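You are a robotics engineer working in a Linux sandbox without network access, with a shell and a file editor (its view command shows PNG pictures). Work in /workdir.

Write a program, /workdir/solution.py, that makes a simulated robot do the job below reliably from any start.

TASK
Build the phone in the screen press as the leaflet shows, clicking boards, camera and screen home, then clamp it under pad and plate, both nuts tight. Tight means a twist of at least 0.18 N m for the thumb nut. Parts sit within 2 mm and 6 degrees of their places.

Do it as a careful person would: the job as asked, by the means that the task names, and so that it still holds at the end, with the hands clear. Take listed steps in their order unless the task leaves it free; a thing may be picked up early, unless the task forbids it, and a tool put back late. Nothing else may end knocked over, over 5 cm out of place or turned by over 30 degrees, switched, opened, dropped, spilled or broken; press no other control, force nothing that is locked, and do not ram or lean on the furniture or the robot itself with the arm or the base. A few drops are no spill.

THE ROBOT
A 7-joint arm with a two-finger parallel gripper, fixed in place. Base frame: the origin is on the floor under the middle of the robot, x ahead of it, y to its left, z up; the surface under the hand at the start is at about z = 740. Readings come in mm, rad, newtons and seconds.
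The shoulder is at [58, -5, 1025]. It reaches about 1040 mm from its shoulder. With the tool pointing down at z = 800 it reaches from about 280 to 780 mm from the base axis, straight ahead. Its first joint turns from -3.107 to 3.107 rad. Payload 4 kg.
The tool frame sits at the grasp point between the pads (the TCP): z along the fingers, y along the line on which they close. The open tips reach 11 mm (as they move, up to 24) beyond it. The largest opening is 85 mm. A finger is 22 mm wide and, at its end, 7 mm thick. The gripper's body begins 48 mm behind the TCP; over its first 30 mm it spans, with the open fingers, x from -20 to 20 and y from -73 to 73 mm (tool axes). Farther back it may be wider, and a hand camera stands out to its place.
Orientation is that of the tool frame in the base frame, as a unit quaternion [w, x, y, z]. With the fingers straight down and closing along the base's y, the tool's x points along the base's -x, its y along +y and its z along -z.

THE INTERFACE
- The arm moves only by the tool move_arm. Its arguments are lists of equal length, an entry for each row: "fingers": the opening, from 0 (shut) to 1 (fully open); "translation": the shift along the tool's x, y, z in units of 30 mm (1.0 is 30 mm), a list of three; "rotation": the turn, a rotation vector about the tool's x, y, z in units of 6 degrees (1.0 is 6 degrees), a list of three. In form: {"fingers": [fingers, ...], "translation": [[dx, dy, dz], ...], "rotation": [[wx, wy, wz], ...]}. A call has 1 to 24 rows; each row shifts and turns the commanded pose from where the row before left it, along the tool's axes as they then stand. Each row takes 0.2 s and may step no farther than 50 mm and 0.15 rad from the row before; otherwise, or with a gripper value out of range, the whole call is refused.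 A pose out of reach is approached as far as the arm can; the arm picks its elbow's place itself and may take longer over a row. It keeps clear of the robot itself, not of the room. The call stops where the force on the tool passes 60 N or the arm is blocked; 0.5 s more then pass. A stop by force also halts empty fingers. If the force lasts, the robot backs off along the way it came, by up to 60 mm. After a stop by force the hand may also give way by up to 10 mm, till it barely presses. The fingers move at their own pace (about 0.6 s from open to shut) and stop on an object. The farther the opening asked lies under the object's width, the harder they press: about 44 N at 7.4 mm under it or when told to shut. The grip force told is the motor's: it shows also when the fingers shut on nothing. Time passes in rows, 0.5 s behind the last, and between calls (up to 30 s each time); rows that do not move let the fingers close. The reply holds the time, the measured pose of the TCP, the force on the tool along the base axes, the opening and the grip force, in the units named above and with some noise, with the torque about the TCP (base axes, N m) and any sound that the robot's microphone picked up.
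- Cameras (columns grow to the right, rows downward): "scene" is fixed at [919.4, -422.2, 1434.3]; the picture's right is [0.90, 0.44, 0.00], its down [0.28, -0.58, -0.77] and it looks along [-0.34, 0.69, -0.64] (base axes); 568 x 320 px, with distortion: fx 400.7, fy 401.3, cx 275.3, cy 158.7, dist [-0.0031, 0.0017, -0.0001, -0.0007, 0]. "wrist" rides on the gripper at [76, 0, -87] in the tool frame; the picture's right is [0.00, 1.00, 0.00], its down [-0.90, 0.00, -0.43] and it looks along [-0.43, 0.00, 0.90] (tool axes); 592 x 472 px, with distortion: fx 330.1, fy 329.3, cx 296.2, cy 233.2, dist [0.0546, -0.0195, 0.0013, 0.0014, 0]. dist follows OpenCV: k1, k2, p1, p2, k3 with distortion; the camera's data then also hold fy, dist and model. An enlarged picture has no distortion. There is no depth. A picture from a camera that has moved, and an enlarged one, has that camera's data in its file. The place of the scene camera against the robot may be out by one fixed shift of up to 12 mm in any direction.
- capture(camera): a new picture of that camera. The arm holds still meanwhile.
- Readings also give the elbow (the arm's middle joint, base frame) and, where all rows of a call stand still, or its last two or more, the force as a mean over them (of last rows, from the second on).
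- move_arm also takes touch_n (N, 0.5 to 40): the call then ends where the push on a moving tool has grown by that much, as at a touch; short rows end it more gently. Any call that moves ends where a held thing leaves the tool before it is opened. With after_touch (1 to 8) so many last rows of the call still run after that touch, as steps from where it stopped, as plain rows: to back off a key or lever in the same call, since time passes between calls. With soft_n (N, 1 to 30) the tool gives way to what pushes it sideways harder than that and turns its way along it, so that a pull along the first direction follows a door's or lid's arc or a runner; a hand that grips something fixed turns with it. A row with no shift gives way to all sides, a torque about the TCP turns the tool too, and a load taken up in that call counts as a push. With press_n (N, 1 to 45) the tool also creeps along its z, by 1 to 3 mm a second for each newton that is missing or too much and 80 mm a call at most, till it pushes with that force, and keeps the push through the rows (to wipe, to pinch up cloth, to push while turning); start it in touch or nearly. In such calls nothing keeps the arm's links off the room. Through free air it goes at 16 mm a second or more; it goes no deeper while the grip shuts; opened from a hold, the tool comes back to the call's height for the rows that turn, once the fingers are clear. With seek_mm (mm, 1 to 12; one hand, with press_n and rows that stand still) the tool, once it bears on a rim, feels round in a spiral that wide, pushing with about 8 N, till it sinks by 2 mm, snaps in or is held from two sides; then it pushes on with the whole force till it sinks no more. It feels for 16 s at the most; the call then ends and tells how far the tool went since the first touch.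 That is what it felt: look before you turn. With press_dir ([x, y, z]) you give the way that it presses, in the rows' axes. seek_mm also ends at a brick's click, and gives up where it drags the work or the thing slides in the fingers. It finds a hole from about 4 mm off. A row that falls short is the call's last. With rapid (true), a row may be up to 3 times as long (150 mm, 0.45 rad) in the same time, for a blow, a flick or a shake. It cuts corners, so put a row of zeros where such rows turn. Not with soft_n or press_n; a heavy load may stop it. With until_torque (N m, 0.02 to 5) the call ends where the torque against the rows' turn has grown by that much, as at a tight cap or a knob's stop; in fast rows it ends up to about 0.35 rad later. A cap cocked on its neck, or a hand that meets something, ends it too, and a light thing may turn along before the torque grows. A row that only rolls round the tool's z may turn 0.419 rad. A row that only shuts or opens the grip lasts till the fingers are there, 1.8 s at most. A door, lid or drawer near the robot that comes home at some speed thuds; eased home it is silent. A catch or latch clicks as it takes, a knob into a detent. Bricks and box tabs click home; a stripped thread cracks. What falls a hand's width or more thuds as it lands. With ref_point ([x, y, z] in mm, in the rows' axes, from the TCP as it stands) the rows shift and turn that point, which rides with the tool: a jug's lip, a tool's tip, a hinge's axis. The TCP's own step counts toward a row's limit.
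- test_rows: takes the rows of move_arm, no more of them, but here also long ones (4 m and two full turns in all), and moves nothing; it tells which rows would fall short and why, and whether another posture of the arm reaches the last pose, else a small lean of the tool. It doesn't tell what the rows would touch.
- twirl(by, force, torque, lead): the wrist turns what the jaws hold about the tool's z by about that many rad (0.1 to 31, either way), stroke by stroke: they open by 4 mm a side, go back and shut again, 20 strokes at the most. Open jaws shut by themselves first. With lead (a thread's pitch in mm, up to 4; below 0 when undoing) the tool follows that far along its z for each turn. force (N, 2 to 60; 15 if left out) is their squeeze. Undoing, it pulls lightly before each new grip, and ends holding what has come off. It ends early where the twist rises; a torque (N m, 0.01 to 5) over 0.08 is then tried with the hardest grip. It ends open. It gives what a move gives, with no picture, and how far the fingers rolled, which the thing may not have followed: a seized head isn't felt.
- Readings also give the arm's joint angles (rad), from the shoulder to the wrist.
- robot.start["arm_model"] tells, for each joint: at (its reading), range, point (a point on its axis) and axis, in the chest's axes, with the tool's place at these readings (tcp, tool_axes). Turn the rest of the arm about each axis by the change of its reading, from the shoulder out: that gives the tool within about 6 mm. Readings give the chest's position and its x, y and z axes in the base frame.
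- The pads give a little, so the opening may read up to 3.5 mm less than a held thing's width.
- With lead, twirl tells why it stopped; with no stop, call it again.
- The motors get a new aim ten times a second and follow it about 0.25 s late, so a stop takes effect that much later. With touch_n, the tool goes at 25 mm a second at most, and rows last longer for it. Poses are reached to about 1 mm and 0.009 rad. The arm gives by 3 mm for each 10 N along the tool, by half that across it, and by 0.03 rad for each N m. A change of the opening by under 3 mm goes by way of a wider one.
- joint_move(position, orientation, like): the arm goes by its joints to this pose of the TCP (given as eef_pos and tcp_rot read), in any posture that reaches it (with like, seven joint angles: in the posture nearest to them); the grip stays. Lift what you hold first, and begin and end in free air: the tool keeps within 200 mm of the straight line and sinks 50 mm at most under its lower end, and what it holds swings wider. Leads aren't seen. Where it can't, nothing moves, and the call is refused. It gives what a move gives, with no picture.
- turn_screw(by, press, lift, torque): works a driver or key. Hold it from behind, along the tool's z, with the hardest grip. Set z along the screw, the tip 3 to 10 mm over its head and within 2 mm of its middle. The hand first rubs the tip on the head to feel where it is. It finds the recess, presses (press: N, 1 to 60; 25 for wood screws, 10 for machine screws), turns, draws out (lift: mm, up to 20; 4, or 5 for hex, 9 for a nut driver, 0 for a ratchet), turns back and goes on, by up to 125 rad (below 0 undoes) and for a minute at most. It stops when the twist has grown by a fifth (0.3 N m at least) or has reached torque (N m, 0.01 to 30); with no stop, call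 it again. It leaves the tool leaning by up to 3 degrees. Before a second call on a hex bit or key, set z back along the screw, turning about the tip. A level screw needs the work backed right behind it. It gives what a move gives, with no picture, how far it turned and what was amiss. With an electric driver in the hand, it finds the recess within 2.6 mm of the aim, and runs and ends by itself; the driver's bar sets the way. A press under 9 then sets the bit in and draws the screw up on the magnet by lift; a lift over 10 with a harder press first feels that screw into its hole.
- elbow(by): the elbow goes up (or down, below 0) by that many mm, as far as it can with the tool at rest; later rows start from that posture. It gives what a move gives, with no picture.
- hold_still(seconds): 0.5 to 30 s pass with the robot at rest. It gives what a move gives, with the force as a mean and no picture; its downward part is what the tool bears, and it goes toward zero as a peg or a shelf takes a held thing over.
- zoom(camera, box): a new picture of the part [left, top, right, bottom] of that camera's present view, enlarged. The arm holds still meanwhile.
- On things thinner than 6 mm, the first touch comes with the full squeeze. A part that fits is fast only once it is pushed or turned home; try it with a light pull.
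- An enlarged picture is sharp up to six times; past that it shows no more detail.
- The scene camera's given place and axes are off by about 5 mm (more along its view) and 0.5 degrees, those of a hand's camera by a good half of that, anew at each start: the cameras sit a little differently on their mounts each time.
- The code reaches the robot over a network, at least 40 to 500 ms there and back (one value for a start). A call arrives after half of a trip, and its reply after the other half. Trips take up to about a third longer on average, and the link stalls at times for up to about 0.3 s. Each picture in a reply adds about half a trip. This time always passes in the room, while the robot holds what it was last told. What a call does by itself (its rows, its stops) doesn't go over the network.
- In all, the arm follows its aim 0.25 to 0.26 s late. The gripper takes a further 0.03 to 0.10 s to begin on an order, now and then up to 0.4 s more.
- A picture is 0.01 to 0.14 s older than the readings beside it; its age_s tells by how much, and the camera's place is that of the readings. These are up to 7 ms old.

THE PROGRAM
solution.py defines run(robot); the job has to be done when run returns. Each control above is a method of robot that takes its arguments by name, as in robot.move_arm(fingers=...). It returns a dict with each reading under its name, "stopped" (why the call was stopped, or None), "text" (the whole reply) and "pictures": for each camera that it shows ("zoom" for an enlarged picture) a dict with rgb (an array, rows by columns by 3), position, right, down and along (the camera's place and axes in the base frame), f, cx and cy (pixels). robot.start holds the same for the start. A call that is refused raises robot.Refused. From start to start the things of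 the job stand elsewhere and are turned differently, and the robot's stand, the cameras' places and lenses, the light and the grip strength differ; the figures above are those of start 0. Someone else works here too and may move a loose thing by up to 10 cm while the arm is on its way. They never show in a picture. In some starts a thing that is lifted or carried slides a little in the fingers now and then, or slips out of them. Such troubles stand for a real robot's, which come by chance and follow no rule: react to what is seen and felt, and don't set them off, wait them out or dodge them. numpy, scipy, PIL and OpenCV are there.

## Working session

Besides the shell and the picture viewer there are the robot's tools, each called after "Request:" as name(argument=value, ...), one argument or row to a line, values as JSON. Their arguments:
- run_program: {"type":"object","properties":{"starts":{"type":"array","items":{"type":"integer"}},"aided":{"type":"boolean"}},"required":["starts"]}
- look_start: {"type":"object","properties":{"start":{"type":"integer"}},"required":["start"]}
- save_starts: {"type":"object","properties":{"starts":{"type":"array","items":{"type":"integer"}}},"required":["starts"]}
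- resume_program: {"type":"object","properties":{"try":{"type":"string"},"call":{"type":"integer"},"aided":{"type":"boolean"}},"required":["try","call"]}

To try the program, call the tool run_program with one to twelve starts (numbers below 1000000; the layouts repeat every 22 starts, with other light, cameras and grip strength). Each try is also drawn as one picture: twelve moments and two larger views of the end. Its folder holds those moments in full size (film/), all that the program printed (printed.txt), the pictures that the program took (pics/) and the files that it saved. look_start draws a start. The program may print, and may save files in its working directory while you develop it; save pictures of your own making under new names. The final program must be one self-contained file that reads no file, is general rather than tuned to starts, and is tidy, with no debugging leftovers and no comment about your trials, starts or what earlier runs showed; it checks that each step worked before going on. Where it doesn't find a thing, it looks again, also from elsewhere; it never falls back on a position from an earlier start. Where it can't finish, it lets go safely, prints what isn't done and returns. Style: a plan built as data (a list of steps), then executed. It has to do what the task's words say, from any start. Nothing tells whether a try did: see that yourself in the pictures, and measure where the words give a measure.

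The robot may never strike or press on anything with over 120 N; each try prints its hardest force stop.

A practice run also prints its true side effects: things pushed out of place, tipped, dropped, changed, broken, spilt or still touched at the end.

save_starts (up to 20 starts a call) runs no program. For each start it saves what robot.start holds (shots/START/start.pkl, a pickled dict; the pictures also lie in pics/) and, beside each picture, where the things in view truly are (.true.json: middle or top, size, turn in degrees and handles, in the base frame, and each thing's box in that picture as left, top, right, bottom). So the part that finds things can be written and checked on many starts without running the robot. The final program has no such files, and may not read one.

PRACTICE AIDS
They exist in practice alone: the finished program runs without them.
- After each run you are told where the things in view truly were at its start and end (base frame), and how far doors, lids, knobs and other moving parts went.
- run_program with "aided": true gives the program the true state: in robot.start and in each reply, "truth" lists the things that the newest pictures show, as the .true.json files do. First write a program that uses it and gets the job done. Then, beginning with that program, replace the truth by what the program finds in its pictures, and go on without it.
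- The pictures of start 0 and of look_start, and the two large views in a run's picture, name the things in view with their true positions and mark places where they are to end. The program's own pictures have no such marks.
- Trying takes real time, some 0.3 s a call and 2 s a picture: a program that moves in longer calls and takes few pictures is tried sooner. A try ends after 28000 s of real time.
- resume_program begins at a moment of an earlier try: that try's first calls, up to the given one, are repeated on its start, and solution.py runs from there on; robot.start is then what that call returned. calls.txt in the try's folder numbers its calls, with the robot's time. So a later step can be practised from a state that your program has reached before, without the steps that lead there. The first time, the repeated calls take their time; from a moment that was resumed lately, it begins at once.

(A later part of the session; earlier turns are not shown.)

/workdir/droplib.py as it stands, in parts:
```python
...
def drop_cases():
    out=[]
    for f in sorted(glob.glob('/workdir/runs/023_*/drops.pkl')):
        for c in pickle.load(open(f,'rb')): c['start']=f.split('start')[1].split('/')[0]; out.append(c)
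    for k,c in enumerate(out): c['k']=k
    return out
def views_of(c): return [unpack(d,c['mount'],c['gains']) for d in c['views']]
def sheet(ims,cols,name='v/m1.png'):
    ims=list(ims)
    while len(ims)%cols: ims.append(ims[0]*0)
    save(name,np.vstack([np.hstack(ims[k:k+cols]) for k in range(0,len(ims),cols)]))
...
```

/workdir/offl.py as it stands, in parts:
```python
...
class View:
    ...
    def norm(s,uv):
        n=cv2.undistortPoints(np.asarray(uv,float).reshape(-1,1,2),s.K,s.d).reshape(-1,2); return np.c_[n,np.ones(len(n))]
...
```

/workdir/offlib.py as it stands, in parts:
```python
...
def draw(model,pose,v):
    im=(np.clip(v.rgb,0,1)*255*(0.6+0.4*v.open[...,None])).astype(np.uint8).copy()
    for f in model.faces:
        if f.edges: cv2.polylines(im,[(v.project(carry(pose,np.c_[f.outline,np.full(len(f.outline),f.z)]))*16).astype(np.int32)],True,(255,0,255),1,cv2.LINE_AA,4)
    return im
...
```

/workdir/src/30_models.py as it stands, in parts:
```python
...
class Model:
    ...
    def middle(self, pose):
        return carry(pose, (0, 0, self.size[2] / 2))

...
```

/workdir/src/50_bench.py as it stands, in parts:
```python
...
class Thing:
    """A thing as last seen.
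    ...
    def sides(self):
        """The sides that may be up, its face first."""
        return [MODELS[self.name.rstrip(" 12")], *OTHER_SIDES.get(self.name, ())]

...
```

```bash
cd /workdir && cat src/70_hands.py src/80_job.py
```

```text
# --------------------------------------------------------------------- hands

SQUEEZE = 5.5
SPREAD = 8.0
NUT_WAIST = 11.0


@dataclass
class Grip:
    """A way to hold a thing: its pose in the tool frame and its width between the pads.

    `rest` is the way up in which it is set down when it is only being moved. With
    `play`, the thing may prove that much wider; `skew` is the angle by which the
    closing fingers swing it round first.
    """
    hold: np.ndarray
    width: float
    rest: np.ndarray
    cost: float = 0.0
    play: float = 0.0
    skew: float = 0.0

    def tool(self, pose):
        return pose @ inverse(self.hold)

    def swung(self, pose):
        pivot = carry(self.tool(pose), Z * tip_depth(self.width))
        return shift(*pivot) @ turn(Z, self.skew) @ shift(*-pivot) @ pose

    def skewed(self, skew):
        angle = math.radians(abs(skew))
        return replace(self, skew=skew, play=self.width * (1 / math.cos(angle) - 1) + 2 * PAD_HALF_WIDTH * math.tan(angle))

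    @property
    def opening(self):
        return min(self.width + self.play + SPREAD, FULL_GAP)


def flat_grips(model, depths, leans=(0,)):
    """Grips across a flat thing, with the fingertips that far down its sides, the best first."""
    grips = []
    for quarter, lean, (rank, depth) in itertools.product(range(4), leans, enumerate(depths)):
        length, width = model.size[quarter % 2], model.size[(quarter + 1) % 2]
        angle = math.radians(lean)
        low_corner = PAD_HALF_WIDTH * math.cos(angle) * np.clip(lean / 25, -0.8, 0.8)
        height = model.size[2] - depth + PAD_HALF_WIDTH * abs(math.sin(angle))
        shifts = (0, 4.3, -4.3) if length < 30 else length * np.array([0, 0.15, -0.15, 0.3, -0.3])
        for along in shifts if width + SPREAD < FULL_GAP else ():
            tool = (shift(z=height) @ pointing_down(90 * quarter) @ shift(x=along + low_corner) @ turn(Y, lean)
                    @ shift(z=-tip_depth(width)))
            grips.append(Grip(inverse(tool), width, np.eye(4), rank + abs(lean) / 10 + 6 * abs(along) / length))
    return sorted(grips, key=lambda grip: grip.cost)


def rolling_grips(model):
    """Steeply leaning grips near one end of a flat thing, which set it down on its other end, just past upright."""
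    grips = []
    for quarter, (first, last) in itertools.product(range(4), ((50, -43), (-43, 50))):
        length, width = model.size[quarter % 2], model.size[(quarter + 1) % 2]
        corner = np.sign(first) * np.array([5 - length / 2, 0, 0])
        tool = (shift(z=1.4) @ pointing_down(90 * quarter) @ shift(*corner) @ turn(Y, first)
                @ shift(np.sign(first) * PAD_HALF_WIDTH, 0, -tip_depth(width)))
        rest = resting(model, pointing_down(0) @ turn(Y, last) @ inverse(tool))
        hover = max(-carry(rest @ tool, finger_tips(width))[:, 2].min(), 0)
        grips.append(Grip(inverse(tool), width, shift(z=hover) @ rest, hover))
    return sorted(grips, key=lambda grip: grip.cost)


def nut_grip(nut, spin_angle, lean, past=3.5):
    """A grip across the nut's head, with the fingertips `past` its middle."""
    width = nut.size[0]
    tool = shift(z=NUT_WAIST) @ pointing_down(spin_angle) @ turn(Y, lean) @ shift(z=past - tip_depth(width))
    return Grip(inverse(tool), width, np.eye(4))


def resting(model, pose):
    """That way up, standing on the origin."""
    return shift(*-flat(model.middle(pose))) @ shift(z=-carry(pose, model.hull())[:, 2].min()) @ pose


def righting_grips(nut, pose):
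    """Grips of a nut that lies that way, those first that set it down most nearly upright."""
    grips = []
    for spin_angle, lean in itertools.product(range(0, 360, 12), range(-180, 180, 8)):
        grip = nut_grip(nut, spin_angle, lean, 4.5)
        tool = grip.tool(pose)
        slant, sideways = tilt_of(tool @ FLIP), abs(math.degrees(math.asin(tool[2, 1])))
        if slant > 52 or sideways > 26:
            continue
        for last in {float(np.clip(lean, -most + 8, most)) for most in (54, 46, 38)}:
            cost = max(abs(lean - last) - 10, 0) / 5 + (slant + abs(last)) / 30 + sideways / 6
            grips.append(replace(grip, rest=resting(nut, pointing_down(0) @ turn(Y, last) @ grip.hold), cost=cost))
    return sorted(grips, key=lambda grip: grip.cost)


def snatching_grips(nut, pose):
    """Grips that take a nut from any side, just as it lies."""
    grips, hull = [], carry(pose, nut.hull())
    for heading, lean, past in itertools.product(range(0, 360, 15), (0, 15, 25, 35, 45), (6, 3)):
        across = carry(turn(Z, -heading), hull)[:, 1]
        width = np.ptp(across)
        waist = carry(pose, Z * NUT_WAIST)
        off_centre = (across.min() + across.max()) / 2 - carry(turn(Z, -heading), waist)[1]
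        tool = (shift(*waist) @ pointing_down(heading) @ shift(y=off_centre) @ turn(Y, lean)
                @ shift(z=past - tip_depth(width)))
        grips.append(Grip(inverse(tool) @ pose, nut.size[2], resting(nut, pose), lean / 10 - past / 3, width - nut.size[2]))
    return sorted(grips, key=lambda grip: grip.cost)


def outline_of(model, pose, border=6.0):
    half = model.size[:2] / 2 + border
    return carry(pose, corners((-half[0], half[0]), (-half[1], half[1]), (0, model.size[2])))


class Hands:
    """Picks things up and puts them down."""

    def __init__(self, arm, bench, eyes):
        self.arm, self.bench, self.eyes = arm, bench, eyes
        self.held = self.grip = None

    def room(self, grip, pose, relief, opening):
        """How far the hand stays above everything while it shuts on or lets go of a thing there."""
        tool = grip.tool(pose)
        if not self.arm.reaches(tool):
            return -math.inf
        hands = [hand_points(gap) for gap in spaced(grip.width, opening, 9)]
        return min(relief.clearance(carry(tool, points), margins + 1.2) for points, margins in hands)

    def can_pick(self, thing, grip, relief):
        return self.room(grip, grip.swung(thing.pose), relief, grip.opening) > 0.3

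    def pick(self, thing, grip):
        arm = self.arm
        tool = grip.tool(grip.swung(thing.pose))
        upward = unit(Z - tool[:3, 1] * tool[2, 1])
        arm.set_gap(grip.opening)
        arm.travel(shift(*(12 * upward)) @ tool, self.bench.relief(), headroom=4)
        view = self.eyes.snap(outline_of(thing.model, thing.pose))
        pose, quality = fit_level(thing.model, thing.pose, [view], 2.0)
        note('  pick', thing.name, 'q', quality, 'moved', difference(thing.pose, pose)[:3], 'skew', grip.skew, 'slant', tilt_of(tool @ FLIP), 'cost', grip.cost)
        if quality > 0.2:
            thing.pose, thing.doubted = pose, False
        elif not thing.doubted:
            thing.doubted = True
            raise Trouble(f"the {thing.name} is no longer where it was seen")
        tool = grip.tool(grip.swung(thing.pose))
        if arm.line(shift(*(0.8 * upward)) @ tool, touch_n=4)["stopped"]:
            raise Trouble(f"the fingers met something beside the {thing.name}")
        arm.settle(tool, across=0.9, upright=0.3)
        arm.set_gap(grip.width - SQUEEZE)
        change = difference(grip.hold, inverse(arm.pose) @ grip.swung(thing.pose)) * (1, 0, 1, 0, 1, 0)
        self.held, thing.fitted, thing.grounded = thing, False, False
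        self.grip = Grip(nudged(grip.hold, change), np.clip(arm.gap, grip.width, grip.width + grip.play), grip.rest)
        note('   closed', arm.gap, arm.grip, change[:3], arm.force)
        self.check_grip()
        if arm.rise(8, touch_n=7)["stopped"] and self.holds():
            self.let_go()
            raise Trouble(f"the {thing.name} is caught on something")
        self.check_grip()

    def holds(self):
        return self.held is not None and abs(self.arm.gap - self.grip.width) < 2.5 and self.arm.grip > 5

    def check_grip(self):
        if not self.holds():
            raise Trouble(f"the {self.held.name} is not in the fingers")
        self.held.pose = self.lie()

    def lie(self):
        """The present pose of the held thing."""
        return self.arm.pose @ self.grip.hold

    def bring(self, target, height):
        """Carry the held thing to a point above the target."""
        thing = self.held
        try:
            self.arm.travel(shift(z=height) @ self.grip.tool(target), self.bench.relief(thing),
                            carry(self.grip.hold, thing.model.hull()), headroom=4)
        finally:
            thing.pose = self.lie()
        self.check_grip()

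    def gauge(self):
        """See how the held thing really sits in the fingers."""
        thing = self.held
        view = self.eyes.snap(outline_of(thing.model, thing.pose, 9))
        slides = [shift(*(self.arm.pose[:3, 0] * along)) @ thing.pose for along in (0, 3, -3, 6, -6)]
        results = [fit(thing.model, start, [view], 2.0, 0.2, 2.0) for start in slides]
        pose, quality = max(results, key=lambda result: result[1] - 0.1 * (result is not results[0]))
        note('   gauge q', quality, difference(self.grip.hold, inverse(self.arm.pose) @ pose) * (1, 1, 1, 57, 57, 57), against_truth(thing, pose))
        if quality > 0.2:
            thing.pose, self.grip.hold = pose, inverse(self.arm.pose) @ pose

    def let_go(self):
        self.held.pose = self.lie()
        self.arm.set_gap(self.grip.width + 5)
        self.held = self.grip = None
        self.arm.back_off(12)

    def resting_place(self, thing, grip, spots, relief):
        """A pose on one of the spots in which a thing held that way can be let go, or None."""
        round_thing = isinstance(thing.model, Nut) or tilt_of(grip.rest) > 45
        for spot in spots:
            rests = [spot @ turn(Z, angle) @ grip.rest for angle in range(0, 360, 30 if round_thing else 180)]
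            for rest in sorted(rests, key=lambda pose: angle_between(pose, thing.pose)):
                if self.room(grip, rest, relief, grip.width + 5) > (-1.5 if round_thing else -0.5):
                    return rest
        return None

    def set_down(self, rest):
        self.bring(rest, 9)
        self.arm.touch_down(16)
        self.let_go()

    def relocate(self, thing, grips):
        """Move the thing to a free place with the first grip that will do; tells whether one did."""
        relief, spots = self.bench.relief(thing), self.bench.free_spots(thing)
        for grip in grips:
            if self.can_pick(thing, grip, relief) and (rest := self.resting_place(thing, grip, spots, relief)) is not None:
                note('  aside', thing.name, 'to', desc(inverse(self.bench.board) @ rest))
                self.pick(thing, grip)
                self.set_down(rest)
                return True
        return False

    def tip_over(self, thing, way):
        """Push over a thing that stands on its edge on the board."""
        arm, way = self.arm, unit(flat(way))
        foot = flat(thing.middle) + Z * (self.bench.board[2, 3] + BOARD_THICKNESS)
        height = np.ptp(carry(thing.pose, thing.model.hull())[:, 2])
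        arm.rise(height)
        self.hover(level_pose(foot - 20 * way + Z * max(0.6 * height, 8), heading_of(way)), 20)
        thing.pose, thing.tumbled = level_pose(foot + way * (height / 2 + 2), heading_of(way)), True
        if not arm.touch_down(20):
            arm.line(shift(*(20 * way)) @ arm.aim, touch_n=5)
        arm.back_off(15)

    def turn_over(self, thing):
        """Bring a flat part that is not face up a quarter or half turn on; tells whether it could be gripped for that."""
        on_edge = thing.model is not thing.sides[1]
        if not self.relocate(thing, flat_grips(thing.model, (7, 4)) if on_edge else rolling_grips(thing.model)):
            return False
        self.tip_over(thing, thing.pose[:3, 1 if on_edge else 2])
        return True

    def drag_free(self, thing, grips):
        """Slide a thing a little way off from what it lies against; tells whether that was worth trying."""
        arm, relief = self.arm, self.bench.relief(thing)
        for distance, angle in itertools.product((5, 8, 11, 14), range(0, 360, 45)):
            way = carry(turn(Z, yaw_of(thing.pose) + angle), X)
            moved = replace(thing, pose=shift(*(way * distance)) @ thing.pose)
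            if (relief.clearance(carry(moved.pose, thing.model.hull()), -1) > -0.6
                    and any(self.can_pick(moved, grip, relief) for grip in grips)):
                note('  drag', thing.name, distance, angle)
                self.touch(thing.pose @ shift(z=thing.model.size[2]), 4)
                arm.line(shift(*(way * (distance + 3))) @ arm.aim, step=3, rest=1)
                arm.back_off(15)
                thing.pose = moved.pose
                return True
        return False

    def move_aside(self, thing):
        """Put a thing in a free place, level and easy to reach, turning it toward upright if need be."""
        model = thing.model
        if isinstance(model, Nut):
            return self.relocate(thing, righting_grips(model, thing.pose) + snatching_grips(model, thing.pose))
        depths = (model.size[2] - 1.3, 3.0, 2.5)
        grips = flat_grips(model, depths, (0, 15, -15, 25, -25, 35, 45))
        return ((not thing.face_up and self.turn_over(thing)) or self.relocate(thing, grips)
                or self.drag_free(thing, flat_grips(model, depths[1:2]))
                or self.relocate(thing, (grip.skewed(skew) for skew in (12, -12, 22, -22, 32, -32) for grip in grips)))

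    def lower(self, target, start, slack):
        """Lower the held thing onto the target, feeling round for its seat; tells whether it got there."""
        arm = self.arm
        tool = self.grip.tool(target)
        arm.settle(shift(z=start) @ tool, across=0.25, upright=0.8)
        self.check_grip()
        arm.touch_down(start + 3)
        note('   down', carry(inverse(target), place_of(self.lie())), 'slack', slack, arm.force)
        for radius in (1.1, 1.8):
            if self.lie()[2, 3] - target[2, 3] < slack:
                break
            middle = shift(z=arm.pose[2, 3] - 2 - tool[2, 3]) @ tool
            ring = [shift(*carry(turn(Z, angle), radius * X)) @ middle for angle in range(0, 420, 30)]
            arm.follow([middle, *ring, middle])
            note('   ring', carry(inverse(target), place_of(self.lie())), arm.force)
        return self.lie()[2, 3] - target[2, 3] < slack

    def align(self, target):
        """Lift the held thing just clear of what it was lowered on, and bring it exactly over the target."""
        height = self.lie()[2, 3] - target[2, 3] + 0.7
        self.arm.settle(shift(z=height) @ self.grip.tool(target), across=0.25)
        note('   align', carry(inverse(target), place_of(self.lie())), self.arm.force)

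    def hover(self, spot, height):
        """Bring the tips of the shut fingers that high above a spot."""
        arm = self.arm
        arm.set_gap(0)
        tools = [shift(*(place_of(spot) + Z * tip_depth(0))) @ pointing_down(yaw_of(spot) + 90 * k) for k in range(4)]
        tool = min(tools, key=lambda pose: angle_between(pose, arm.aim) + 999 * (not arm.reaches(pose)))
< truncated lines 303-402 >
....finder = Finder(robot, self.arm, self.bench, self.eyes)
        self.hands = Hands(self.arm, self.bench, self.eyes)
        self.things = self.bench.things
        self.done = set()
        self.clicked = set()

    def get_bearings(self, step):
        self.finder.get_bearings()

    def places(self, step):
        """The poses in which the thing is in its place."""
        model = self.things[step.thing].model
        period = 30 if isinstance(model, Nut) else 180 if model.symmetric else 360
        return [self.things[step.on].pose @ shift(*step.place) @ turn(Z, angle) for angle in range(0, 360, period)]

    def nearest_place(self, step, pose):
        return min(self.places(step), key=lambda place: angle_between(place, pose))

    def near_place(self, step, pose, across, upright):
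        miss = difference(self.nearest_place(step, pose), pose)
        return np.linalg.norm(miss[:2]) < across and abs(miss[2]) < upright and abs(math.degrees(miss[5])) < 3 * across

    def direct_way(self, step):
        """The best grip that both picks the thing up and puts it in place: grip, pose and lack of finger room."""
        thing, hands = self.things[step.thing], self.hands
        if not thing.face_up:
            return None
        if isinstance(thing.model, Nut):
            grips = [nut_grip(thing.model, angle, 0) for angle in range(0, 360, 30)] if thing.grounded else []
        elif step.on == "press":
            grips = flat_grips(thing.model, step.depths, (0, 15, -15)) if tilt_of(thing.pose) < 12 else []
        else:
            grips = flat_grips(thing.model, step.depths) if thing.grounded else []
        relief, ways = self.bench.relief(thing), []
        for grip in [grip for grip in grips if hands.can_pick(thing, grip, relief)][:12]:
            for place in self.places(step):
                lack = max(-hands.room(grip, place, relief, grip.width + 5), 0)
                if lack < 3:
                    wrist = abs(self.arm.posture(grip.tool(place))[6])
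                    ways.append((grip.cost + 3 * lack + angle_between(thing.pose, place) / 200 + wrist / 4,
                                 grip, place, lack))
        return min(ways, key=lambda way: way[0])[1:] if ways else None

    def clear_away(self, thing, depth=0):
        """Take a thing out of the way or out of an awkward place, and before it whatever hinders that."""
        for other in self.bench.lying_on(thing):
            if not other.fitted and depth < 3:
                self.finder.find(other)
                self.clear_away(other, depth + 1)
        if not self.hands.move_aside(thing):
            neighbours = [other for other in self.bench.known(thing) if not other.fitted
                          and np.linalg.norm(other.middle - thing.middle) < thing.model.radius + other.model.radius + 25]
            if depth > 1 or not neighbours:
                raise Trouble(f"there is no way to grip the {thing.name}")
            other = min(neighbours, key=lambda other: np.linalg.norm(other.middle - thing.middle) + other.model.radius)
            self.finder.find(other)
            self.clear_away(other, depth + 1)
        self.finder.find(thing)

    def fetch(self, step):
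        """Pick the thing up and hold it over its place; gives that place and the lack of finger room there."""
        thing = self.things[step.thing]
        for _ in range(7):
            if on_top := [other for other in self.bench.lying_on(thing) if not other.fitted]:
                self.finder.find(on_top[0])
                if on_top[0] in self.bench.lying_on(thing):
                    self.clear_away(on_top[0], 1)
                self.finder.find(thing)
            elif way := self.direct_way(step):
                break
            else:
                self.clear_away(thing)
        else:
            raise Trouble(f"the {thing.name} does not come to lie in a way that suits")
        grip, place, lack = way
        self.hands.pick(thing, grip)
        self.hands.bring(place, step.start + 4.5)
        self.hands.gauge()
        base = self.things[step.on]
        view = self.eyes.snap(outline_of(base.model, base.pose))
        view = view.without([thing] + [other for other in self.bench.higher(base, base.pose) if other.fitted])
        pose, quality = fit_level(base.model, base.pose, [view], 2.5)
        note('   base', base.name, 'q', quality, difference(base.pose, pose)[[0, 1, 5]] * (1, 1, 57), 'lack', lack)
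        if base is self.bench.press and quality < 0.12:
            raise Trouble("the press is no longer where it was seen")
        if base is not self.bench.press and quality > 0.4:
            place, base.pose = pose @ inverse(base.pose) @ place, pose
        return place, lack

    def seat(self, step):
        """Lay the thing in its place and push it home."""
        thing, arm = self.things[step.thing], self.arm
        snaps = arm.snaps
        try:
            if thing not in self.clicked:
                self.finder.find(thing)
                if not (thing.face_up and self.near_place(step, thing.pose, IN_PLACE, 1.0)):
                    place, lack = self.fetch(step)
                    if self.hands.lower(place, step.start, max(step.slack, 0.6 + lack)) and not step.pushes:
                        self.hands.align(place)
                    self.hands.let_go()
            place = self.nearest_place(step, thing.pose)
            for force in (8, 18, 30):
                heights = [self.hands.push(place @ shift(*spot), force) for spot in step.pushes]
                if any(abs(height) > 2.0 for height in heights):
                    self.clicked.discard(thing)
                    raise Trouble(f"the {thing.name} does not lie flat in its place")
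                silent = step.clicks and arm.snaps == snaps and thing not in self.clicked
                if not silent and all(height < 0.9 for height in heights):
                    break
            else:
                raise Trouble(f"the {thing.name} does not go home")
        finally:
            if arm.snaps > snaps:
                self.clicked.add(thing)
        thing.pose, thing.fitted = place, True
        self.check_assembly(step)

    def still_in_place(self, step, views):
        thing = self.things[step.thing]
        on_top = [other for other in self.bench.lying_on(thing) if other.fitted]
        if any(other.model.radius > 0.8 * thing.model.radius for other in on_top):
            return True
        pose, quality = fit_level(thing.model, thing.pose, [view.without(on_top) for view in views], 2.5)
        note('   check', thing.name, 'q', quality, (inverse(self.nearest_place(step, pose)) @ pose)[:2, 3]) if step not in self.done or quality < 0.3 else None
        if quality > 0.22 and self.near_place(step, pose, IN_PLACE, 1.0):
            thing.pose = pose
            return True
        return bool(on_top) or thing in self.clicked or any(
            self.finder.inspect(thing, pose, 5, aside) and thing.face_up
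            and self.near_place(step, thing.pose, IN_PLACE, 1.5)
            for aside in (0, 60))

    def check_assembly(self, latest):
        """Look at all that shows in the press; a step whose thing is out of place has to be done again."""
        views = self.finder.review()
        for step in PLAN:
            if step.action == "seat" and (step in self.done or step is latest) and not self.still_in_place(step, views):
                self.things[step.thing].fitted = False
                self.done.discard(step)
        if not self.things[latest.thing].fitted:
            raise Trouble(f"the {latest.thing} is not in its place")

    def height_on_stud(self, step):
        """How high the nut is seen above the plate."""
        nut, press = self.things[step.thing], self.bench.press
        views = self.eyes.look(nut.middle, 24)
        starts = [press.pose @ shift(step.place[0], 0, z) for z in np.arange(PLATE_TOP, STUD_TOP + 1, 2)]
        pose, quality = best_of(fit(nut.model, start, views, 1.5, 5, 3) for start in starts)
        x, y, z = carry(inverse(press.pose), place_of(pose))
        note('   nut on stud q', quality, np.array([x, y, z - PLATE_TOP]), tilt_of(pose), against_truth(nut, pose))
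        if quality < SURE or math.hypot(x - step.place[0], y) > 3 or tilt_of(pose) > 8:
            raise Trouble(f"the {nut.name} is not on its stud")
        nut.pose = level_pose(place_of(pose), yaw_of(press.pose))
        return z - PLATE_TOP

    def reach_for(self, nut, yaw):
        """Set the open fingers round a nut that is on its stud."""
        arm, tool = self.arm, nut_grip(nut.model, yaw, 0).tool(nut.pose)
        arm.set_gap(NUT_OPENING)
        arm.travel(shift(z=14) @ tool, self.bench.relief(), headroom=4)
        if arm.line(tool, touch_n=5)["stopped"]:
            raise Trouble(f"the fingers met something beside the {nut.name}")
        arm.settle(tool)

    def spin_down(self, nut, depth):
        """Turn the nut that much farther down its thread, or until it resists."""
        if not self.hands.held:
            self.reach_for(nut, -90)
        self.hands.held = self.hands.grip = None
        if self.arm.twirl(2 * math.pi * depth / THREAD_PITCH):
            nut.pose = shift(z=-depth) @ nut.pose
        self.arm.set_gap(NUT_OPENING)
        self.arm.rise(20)

    def run_down(self, step):
        """Start the nut on its stud and turn it down, but not yet onto the plate."""
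        nut, press = self.things[step.thing], self.bench.press
        self.finder.find(nut)
        miss = place_of(nut.pose) - carry(press.pose, step.place)
        if np.linalg.norm(flat(miss)) > 4 or miss[2] > -1.0 or tilt_of(nut.pose) > 15:
            place, _ = self.fetch(step)
            if not self.hands.lower(place, step.start, step.slack):
                raise Trouble(f"the {nut.name} does not settle on its stud")
            nut.pose = level_pose(place_of(self.hands.lie()), yaw_of(press.pose))
            self.spin_down(nut, 2.5)
        for _ in range(4):
            height = self.height_on_stud(step)
            if height < 2.7:
                nut.fitted = True
                return
            self.spin_down(nut, height - 1.9)
        raise Trouble(f"the {nut.name} does not go down its stud")

    def feel_nuts(self, nuts):
        """How high the nuts are above the plate, by touch."""
        for nut in nuts:
            nut.pose = shift(z=self.hands.feel_height(nut.pose @ shift(z=nut.model.size[2]))) @ nut.pose
        heights = [nut.pose[2, 3] - self.bench.press.pose[2, 3] - PLATE_TOP for nut in nuts]
        note('   nut heights', np.array(heights))
        return heights

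    def level_nuts(self, nuts):
        """Bring both nuts to one height, just clear of the plate, so that they will not tilt it."""
        for _ in range(4):
            heights = self.feel_nuts(nuts)
            level = np.clip(min(heights), 0.0, 0.2)
            if max(heights) < level + 0.25:
                return
            for nut, height in zip(nuts, heights):
                if height > level + 0.1:
                    self.spin_down(nut, height - level)

    def wring(self, nut):
        """Turn the nut a little with the hardest grip; tells whether it held fast against a twist that is tight."""
        arm = self.arm
        self.reach_for(nut, -45)
        arm.set_gap(0)
        if abs(arm.gap - nut.model.size[0]) > 3.5:
            raise Trouble(f"the {nut.name} is not between the fingers")
        twist, forced = arm.wring(MOST_TWIST)
        arm.set_gap(NUT_OPENING)
        arm.rise(20)
        return twist > MOST_TWIST or (twist > TIGHT and forced > 0.9)

    def tighten(self, step):
        """Tighten the nuts by turns, until each has held fast three times running."""
        nuts = [self.things[other.thing] for other in PLAN if other.action == "run_down"]
        self.finder.review()
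        self.level_nuts(nuts)
        held = dict.fromkeys(nuts, 0)
        for _ in range(18):
            for nut in [nut for nut in nuts if held[nut] < 3]:
                held[nut] = held[nut] + 1 if self.wring(nut) else 0
                if held[nut]:
                    self.finder.review()
        if min(held.values()) < 3 or max(self.feel_nuts(nuts)) > 0.5:
            raise Trouble("the nuts do not come tight on the plate")
        if self.arm.snaps - self.arm.pops < len(self.clicked):
            self.hands.push(self.bench.press.pose @ shift(z=PLATE_TOP), 30)
        if self.arm.snaps - self.arm.pops < len(self.clicked):
            raise Trouble("a part has come unclipped under the plate")

    def free_hand(self):
        """Put down what is still held, and rise clear."""
        arm, hands = self.arm, self.hands
        thing = hands.held
        arm.aim = arm.pose
        if hands.holds():
            arm.rise(6)
            rest = hands.resting_place(thing, hands.grip, self.bench.free_spots(thing), self.bench.relief(thing))
            if rest is None:
                arm.touch_down(80)
                hands.let_go()
            else:
                hands.set_down(rest)
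        elif arm.grip > 5 and arm.gap > 3:
            arm.touch_down(80)
            arm.set_gap(arm.gap + 10)
        if hands.held:
            ground = self.bench.relief(thing).heights(thing.middle[None])[0]
            thing.pose, thing.tumbled = level_pose((*thing.middle[:2], ground), yaw_of(thing.pose)), True
            hands.held = hands.grip = None
        arm.rise(15)

    @staticmethod
    def attempt(title, action, *arguments):
        """Tells whether the action went through."""
        try:
            action(*arguments)
        except Exception as error:
            print(f"{title}: {error}")
            note(traceback.format_exc()[-350:]) if not isinstance(error, Trouble) else None
            return False
        return True

    def recover(self):
        """After a mishap: get the hand free, and see whether the press still stands where it did."""
        any(self.attempt("letting go", self.free_hand) for _ in range(3))
        if PLAN[0] in self.done:
            self.attempt("looking at the press", self.finder.review)

    def withdraw(self):
        self.free_hand()
        if self.bench.leaflet is not None:
            self.arm.open_clear(self.bench.relief())
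            self.arm.travel(self.bench.board @ shift(0, -90, 230) @ pointing_down(-90), self.bench.relief())


def run(robot):
    job = Job(robot)
    tries = {step: step.tries for step in PLAN}
    while (step := next((step for step in PLAN if step not in job.done), None)) and tries[step]:
        tries[step] -= 1
        note('==', step, clock())
        if job.attempt(step, getattr(job, step.action), step):
            job.done.add(step)
        else:
            job.recover()
    job.attempt("withdrawing", job.withdraw)
    left = [str(step) for step in PLAN if step not in job.done]
    print("Not done: " + ", ".join(left) if left else "The phone is built and clamped.")
```

```bash
cd /workdir && sed -n 298,345p src/70_hands.py; sed -n 1,65p src/80_job.py
```

```text
        """Bring the tips of the shut fingers that high above a spot."""
        arm = self.arm
        arm.set_gap(0)
        tools = [shift(*(place_of(spot) + Z * tip_depth(0))) @ pointing_down(yaw_of(spot) + 90 * k) for k in range(4)]
        tool = min(tools, key=lambda pose: angle_between(pose, arm.aim) + 999 * (not arm.reaches(pose)))
        arm.travel(shift(z=height) @ tool, self.bench.relief(), headroom=3)

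    def touch(self, spot, force):
        """Set the shut fingers on a spot with that force; gives the force reading in free air."""
        arm = self.arm
        self.hover(spot, 7)
        rest_force = arm.rest_force()
        if not arm.touch_down(15):
            raise Trouble("the fingers felt nothing where they were to push")
        arm.bear(force, rest_force)
        return rest_force

    def feel_height(self, spot):
        """How far above a spot the surface is."""
        heights = []
        for _ in range(2):
            self.touch(spot, 3)
            heights.append(self.arm.tip()[2] - spot[2, 3])
            self.arm.back_off(8)
        return float(np.mean(heights))

    def push(self, spot, force):
        """Push on a spot, rubbing if it stands proud; gives how far above it the fingers came to rest."""
        arm = self.arm
        rest_force = self.touch(spot, 3)
        note('   touch', arm.tip() - place_of(spot), arm.force, arm.snaps)
        if arm.tip()[2] - spot[2, 3] > 0.9:
            middle = arm.aim
            for way in (X, Y):
                arm.follow([shift(*(spot[:3, :3] @ way * reach)) @ middle for reach in (1, 2, 3, 1, -1, -3, -1, 0)])
                note('   rub', arm.tip() - place_of(spot), arm.force, arm.snaps)
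        arm.bear(force, rest_force)
        height = arm.tip()[2] - spot[2, 3]
        note('   push', arm.tip() - place_of(spot), arm.force, arm.snaps)
        arm.back_off(8)
        return height


# ------------------------------------------------------------------ the plan

@dataclass(frozen=True)
class Step:
    """One step of the leaflet.

    `place` is where the thing belongs on the thing named by `on`, `depths` how
    far down its sides it may be gripped, `start` the height from which it is
    lowered by feel, and `pushes` the spots on it that are then pushed.
    """
    action: str
    thing: str = None
    on: str = "housing"
    place: tuple = None
    depths: tuple = (2.95,)
    start: float = 4.5
    slack: float = 1.85
    pushes: tuple = ((0, 0, PART_HEIGHT),)
    clicks: bool = False
    tries: int = 10

    def __str__(self):
        return self.action.replace("_", " ") + (f" ({self.thing})" if self.thing else "")


SCREEN_TOP = PRESS_TOP + 10.1
PLATE_TOP = SCREEN_TOP + 16
NUT_ON_STUD = STUD_TOP - 1.6
NUT_OPENING = 38.0
TIGHT, MOST_TWIST = 0.23, 0.5
IN_PLACE = 1.3

PLAN = [
    Step("get_bearings"),
    Step("seat", "housing", "press", (0, 0, PRESS_TOP), depths=(3.6,), start=6, slack=1.0, pushes=((-8, 0, FLOOR),)),
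    Step("seat", "main board", place=(41.85, -8.15, FLOOR), clicks=True),
    Step("seat", "card reader", place=(32.65, 20.4, FLOOR)),
    Step("seat", "camera", place=(51.4, 20.4, FLOOR), clicks=True),
    Step("seat", "charging board", place=(-49.75, 1.85, FLOOR), clicks=True),
    Step("seat", "motor", place=(-49.75, 21.1, FLOOR)),
    Step("seat", "speaker", place=(-49.75, -19.45, FLOOR)),
    Step("seat", "battery", place=(-8.05, 0, FLOOR)),
    Step("seat", "screen", place=(0, 0, RIM_TOP), depths=(3.4,), pushes=((-40, 0, 4.8), (40, 0, 4.8)), clicks=True),
    Step("seat", "pad", "press", (0, 0, SCREEN_TOP), depths=(5.5, 4.5), slack=1.5, pushes=()),
    Step("seat", "plate", "press", (0, 0, SCREEN_TOP + 8), depths=(6,), start=18, slack=1.5, pushes=()),
    Step("run_down", "nut 1", "press", (-STUD_X, 0, NUT_ON_STUD), start=4, slack=0.8),
    Step("run_down", "nut 2", "press", (STUD_X, 0, NUT_ON_STUD), start=4, slack=0.8),
    Step("tighten", tries=3),
]

# The order of the first looks: what may lie on top of other things comes before them.
THINGS = ["battery", "main board", "housing", "screen", "plate", "charging board", "camera", "card reader",
          "motor", "speaker", "pad", "nut 1", "nut 2"]


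class Job:
    """Carries out the steps, and raises Trouble for one that did not work."""

    def __init__(self, robot):
        self.arm, self.bench = Arm(robot), Bench(THINGS)
        self.eyes = Eyes(robot, self.arm, self.bench)
        self.finder = Finder(robot, self.arm, self.bench, self.eyes)
        self.hands = Hands(self.arm, self.bench, self.eyes)
        self.things = self.bench.things
        self.done = set()
```

```bash
cd /workdir && cat sum.sh show.sh; ls runs | tail -12; ls /tmp/R.pkl /tmp/Rt.pkl
```

```text
#!/bin/bash
# sum.sh run : troubles and odd values only
for d in runs/$1_start*; do echo "## $d $(tail -2 $d/printed.txt | tr '\n' ' ' | cut -c1-150)"
python - $d/printed.txt <<'PY'
import sys,re
step='';prev=None
for l in open(sys.argv[1]):
    l=l.rstrip(); n=[float(x) for x in re.findall(r'-?\d+\.?\d*',re.sub(r'nut [12]','nut',l))]
    show=False
    if l.startswith('=='): step=l[3:].split(' t=')[0]; continue
    if re.match(r'(seat|run down|tighten|get bear|letting|looking|withdraw|Traceback|\w*Error)',l): show=True
    elif l.startswith('    !') and not re.search('snap|left the tool',l): show=True
    elif l.startswith('  look'):
        show=n[0]<0.42 or ('err' in l and max(map(abs,n[1:4]))>2.6)
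    elif l.startswith(('  comb','  drag','   ring','   rub')): show=not l.startswith(('   rub','   ring')) or l[:7]!=prev
    elif l.startswith('   gauge'): show=n[0]<0.4 or max(abs(n[1]),abs(n[2]))>1.6
    elif l.startswith('   check'): show=n[0]<0.35 or max(abs(n[1]),abs(n[2]))>0.9
    elif l.startswith('  pick'): show=n[0]<0.35
    elif l.startswith('  review'): show=n[0]<0.4 or max(abs(n[1]),abs(n[2]))>1.5
    if show: print(f" {step[-14:]:>14s}|",l.strip().replace('stopped in row','row').replace('; the commanded pose is now the measured one','').replace('the arm was stopped on its way: ','')[:125])
    prev=l[:7]
PY
done
#!/bin/bash
# show.sh run start from to
sed -n "${3:-1},${4:-9999}p" runs/$1_start$2/printed.txt | sed "s/\['fingers rolled'\]//; s/stopped in row 1: the force on the tool changed.*//; s/stopped: the twist at the wrist rose to the torque asked for/TORQUE/; s/stopped: it has come off its thread and is still held/OFF/; s/; the commanded pose is now the measured one//" | cut -c1-${W:-140}
022_start27
022_start9
023_start44
023_start45
023_start46
023_start47
023_start48
023_start49
023_start50
023_start51
023_start52
023_start53
/tmp/R.pkl
/tmp/Rt.pkl
```

```bash
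cd /workdir && cat offlib.py | head -60; cat t_show.py | head -30; cat t_abs2.py | head -30
```

```text
import glob,pickle
src=''.join(open(f).read() for f in sorted(glob.glob('/workdir/src/[1-9]*.py')))
exec(compile(src,'src','exec'))
np.set_printoptions(precision=2,suppress=True,linewidth=170)
NAMES={'phone housing':'housing','card reader':'card reader','loudspeaker':'speaker','vibration motor':'motor','phone battery':'battery','foam pad':'pad','pressure plate':'plate','main board':'main board','charging board':'charging board','selfie camera':'camera','new screen':'screen','thumb nut':'nut','screen press':'press','blue job board':'board'}
def note(*a): print(*a)
def mkview(o,mount=np.eye(4),gains=np.ones(3)):
    v=View(list(o['pictures'].values())[0],mount,gains)
    for b in finger_boxes(o['gap'])+[PALM]: v.hide(o['tool'],b,1.5)
    return v
def draw(model,pose,v):
    im=(np.clip(v.rgb,0,1)*255*(0.6+0.4*v.open[...,None])).astype(np.uint8).copy()
    for f in model.faces:
        if f.edges: cv2.polylines(im,[(v.project(carry(pose,np.c_[f.outline,np.full(len(f.outline),f.z)]))*16).astype(np.int32)],True,(255,0,255),1,cv2.LINE_AA,4)
    return im
def save(n,im): cv2.imwrite(n,im[...,::-1])
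def desc(model,pose): return f"{model.middle(pose)} yaw {swing_and_yaw(pose)[1]:.1f} tilt {tilt_of(pose):.1f}"
def edge_report(model,items,window=1.3,prior=1.0,minn=6):
    """items: (pose, view). per model edge: offset along the normal and height, for far and near sides"""
    E=model.edges; acc={}
    for pose,v in items:
        t=trace_edges(model,pose,v,window)
        if not t: continue
        n=t['plane']@pose[:3,:3]
        for k,i in enumerate(t['index']):
            f=model.faces[int(E['face'][i])]
            nn=E['normal'][i]
            key=(int(E['face'][i]),(float(round(nn[0],1))+0,float(round(nn[1],1))+0) if len(f.outline)<=8 and len(f.outline)!=8 or f.outline.shape[0]==8 and max(abs(nn))>.99 else 'r',bool(t['facing'][k]))
            acc.setdefault(key,[]).append((n[k]@nn,n[k][2],t['miss'][k],t['weight'][k],E['point'][i]@nn))
    for key in sorted(acc,key=str):
        a=np.array(acc[key])
        if a[:,3].sum()<minn: continue
        st=robust_step(a[:,:2],a[:,2],a[:,3],0.25,np.array([.1,1/prior**2]),np.zeros(2))
        r=a[:,2]+a[:,:2]@st
        slope=a[:,1]/a[:,0]
        print(f"face {key[0]:2d} n {str(key[1]):12s} {'near' if key[2] else 'far ':4s} at {np.median(a[:,4]):7.2f} out {st[0]:5.2f} dz {st[1]:5.2f} n {a[:,3].sum():5.0f} mad {np.median(abs(r)):.2f} slope {slope.min():.2f}..{slope.max():.2f}")
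def views005():
    L=pickle.load(open('runs/005_start0/log.pkl','rb')); c=np.load('corr0.npy'); out=[]
    for o in L:
        p,R=o['tool']; T=shift(*p); T[:3,:3]=R; o['tool']=T; o['gap']=85.6
        out.append(mkview(o,shift(*c[:3])@spin(c[3:])))
    return out

def load010(s):
    L,truth,st=pickle.load(open(f'runs/010_start{s}/log.pkl','rb'))
    gains=white_balance([mkview(o) for o in L if o['tag']=='screen press'])
    vs=[mkview(o,gains=gains) for o in L if o['tag']=='screen press']
    t=[t for t in truth if t['name']=='screen press'][0]
    pose,mount=calibrate(MODELS['press'],shift(t['centre'][0],t['centre'][1],746)@turn(Z,-45),vs)
    return L,truth,st,pose,mount,gains
def load017(s):
    L,truth,st=pickle.load(open(f'runs/017_start{s}/log.pkl','rb'))
    gains=white_balance([mkview(o) for o in L])
    return [mkview(o,gains=gains) for o in L],truth,st

import json,os
from PIL import Image
def load_pic(path):
    d=json.load(open(path[:-4]+'.json')); d['rgb']=np.array(Image.open(path).convert('RGB')); return d
def camera_offset(s):
from offlib import *
import sys
want=[tuple(a.split(':')) for a in sys.argv[1:]]
ims=[]
for run,s,name,paths,cam,mount,gains,t,c in look_cases():
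    if (run,str(s),name) in want:
        m=MODELS[name]; vs=[run_view(p,cam,mount,gains) for p in paths]
        pose,q=locate(m,vs,level_pose((*t['centre'][:2],753),t['yaw']),18)
        tp,tq=fit(m,truth_pose(t,m),vs,2,20,20)
        print(run,s,name,t['centre'],'q',round(q,2),m.middle(pose)-t['centre'],'true-start',round(tq,2),m.middle(tp)-t['centre'],tilt_of(tp))
        ims+=[cv2.resize(draw(m,pose,v),(400,320)) for v in vs]
while len(ims)%4: ims.append(ims[0]*0)
save('v/m1.png',np.vstack([np.hstack(ims[k:k+4]) for k in range(0,len(ims),4)]))
from droplib import *
exec(open('/tmp/l2.py').read())
C=drop_cases(); R=pickle.load(open('/tmp/A.pkl','rb'))
def relief_of(c,n):
    b=Bench(THINGS); b.board=c['board']; b.leaflet=(shift(9e3),(1,1))
    for k in ('press','housing'): b.things[k].pose=c['poses'][k]
    return b.relief()
def colours(m,p,vs):
    name,_,pts=m.colours[0]
    return [[round(float(v.read(v.colour(nm),carry(p,pt)).mean()),2) for nm,_,pt in m.colours] for v in vs]
ims=[]
for k,n,res in R:
    c=C[k]; vs=None
    for i,((p,q),m) in enumerate(zip(res,SIDES.get(n,[MODELS[n]]))):
        if q>(0.42 if i==0 else 0.62) and (c['name']!=n or i>1):
            vs=vs or views_of(c)
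            cl=relief_of(c,n).clearance(carry(p,m.hull(4)),-1)
            print(k,n,i,'TRUE' if c['name']==n else '',round(q,2),'tilt',round(tilt_of(p)),'clear',round(cl,1),colours(m,p,vs))
            if abs(cl)<3.5:
                cc=dict(c,name=n,truth=dict(centre=m.middle(p),tilt=i))
                ims+=[crop(v,draw(m,p,v),cc,170,m.radius+10) for v in vs]
sheet(ims,10)
```

```bash
cd /workdir && cp /tmp/R.pkl /tmp/Ra.pkl && cat > t_fp.py <<'EOF'
from droplib import *
C=drop_cases(); R=pickle.load(open('/tmp/Ra.pkl','rb'))
ims=[]
print(len(R))
for k,n,t,e,tt,q,dt,p,s in R:
    if q>0.3:
        c=C[k]; vs=views_of(c); m=Thing(n,None).sides[s]
        mid=m.middle(p)
        near=min(c['all'],key=lambda t:np.linalg.norm(mid-t['centre']))
        print(len(ims)//2,k,n,'side',s,'q',round(q,2),'tilt',round(tt),'from guess',(mid-c['guess']).round(),'z',round(mid[2]-746),'near',near['name'],round(np.linalg.norm(mid-near['centre'])))
        for v in vs:
            im=cv2.resize(draw(m,p,v),(200,160)); cv2.putText(im,f"{k} {n[:8]} s{s} {q:.2f}",(2,12),0,0.45,(255,255,255),1,cv2.LINE_AA); ims.append(im)
sheet(ims,8)
EOF
python t_fp.py
```

```text
88
0 119 charging board side 0 q 0.34 tilt 29 from guess [ -3. -23.  -2.] z 28 near vibration motor 21
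1 174 charging board side 0 q 0.36 tilt 6 from guess [-24.   1.  -4.] z 22 near vibration motor 35
2 47 charging board side 0 q 0.39 tilt 43 from guess [23. -7. -2.] z 21 near loudspeaker 20
3 133 charging board side 0 q 0.37 tilt 1 from guess [-20.  -2.  -8.] z 18 near vibration motor 27
4 99 charging board side 1 q 0.87 tilt 14 from guess [-19.  22.  27.] z 26 near main board 41
5 161 charging board side 1 q 0.83 tilt 2 from guess [-26.  18.  19.] z 26 near selfie camera 34
6 14 card reader side 0 q 0.38 tilt 3 from guess [17.  5.  4.] z 35 near charging board 24
7 34 card reader side 0 q 0.45 tilt 7 from guess [-16.  29.  18.] z 46 near vibration motor 41
8 67 card reader side 1 q 0.73 tilt 4 from guess [ 28. -11.   5.] z 8 near selfie camera 14
9 134 card reader side 1 q 0.63 tilt 51 from guess [-10.  -7.   5.] z 30 near vibration motor 18
10 133 card reader side 1 q 0.7 tilt 2 from guess [-27.  -7.   4.] z 30 near vibration motor 34
11 17 card reader side 1 q 0.81 tilt 12 from guess [-6. -4.  1.] z 5 near vibration motor 2
12 141 camera side 0 q 0.32 tilt 62 from guess [14. -2. 15.] z 40 near card reader 23
13 15 motor side 0 q 0.48 tilt 17 from guess [  6.  19. -12.] z 21 near charging board 20
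14 61 speaker side 1 q 0.64 tilt 15 from guess [24.  6. -2.] z 11 near selfie camera 23
15 169 speaker side 1 q 0.74 tilt 13 from guess [-16.  -5.   6.] z 29 near card reader 18
16 45 speaker side 1 q 0.7 tilt 50 from guess [  5. -13.   6.] z 9 near charging board 7
17 168 battery side 0 q 0.31 tilt 1 from guess [ 0. -1. -5.] z 24 near main board 6
18 94 battery side 0 q 0.3 tilt 16 from guess [ 22. -10.   4.] z 39 near screen press 13
19 1 battery side 0 q 0.34 tilt 15 from guess [ 9. 45.  1.] z 29 near main board 50
20 112 battery side 0 q 0.33 tilt 37 from guess [-4. 33. 13.] z 39 near main board 20
21 0 screen side 0 q 0.53 tilt 6 from guess [-5. 22.  6.] z 33 near main board 20
22 73 screen side 0 q 0.48 tilt 51 from guess [-4. -2. 18.] z 48 near main board 21
23 52 screen side 0 q 0.55 tilt 21 from guess [-34.  22.   8.] z 50 near card reader 30
24 129 screen side 0 q 0.57 tilt 20 from guess [ 18.  19. -12.] z -2 near phone battery 34
```

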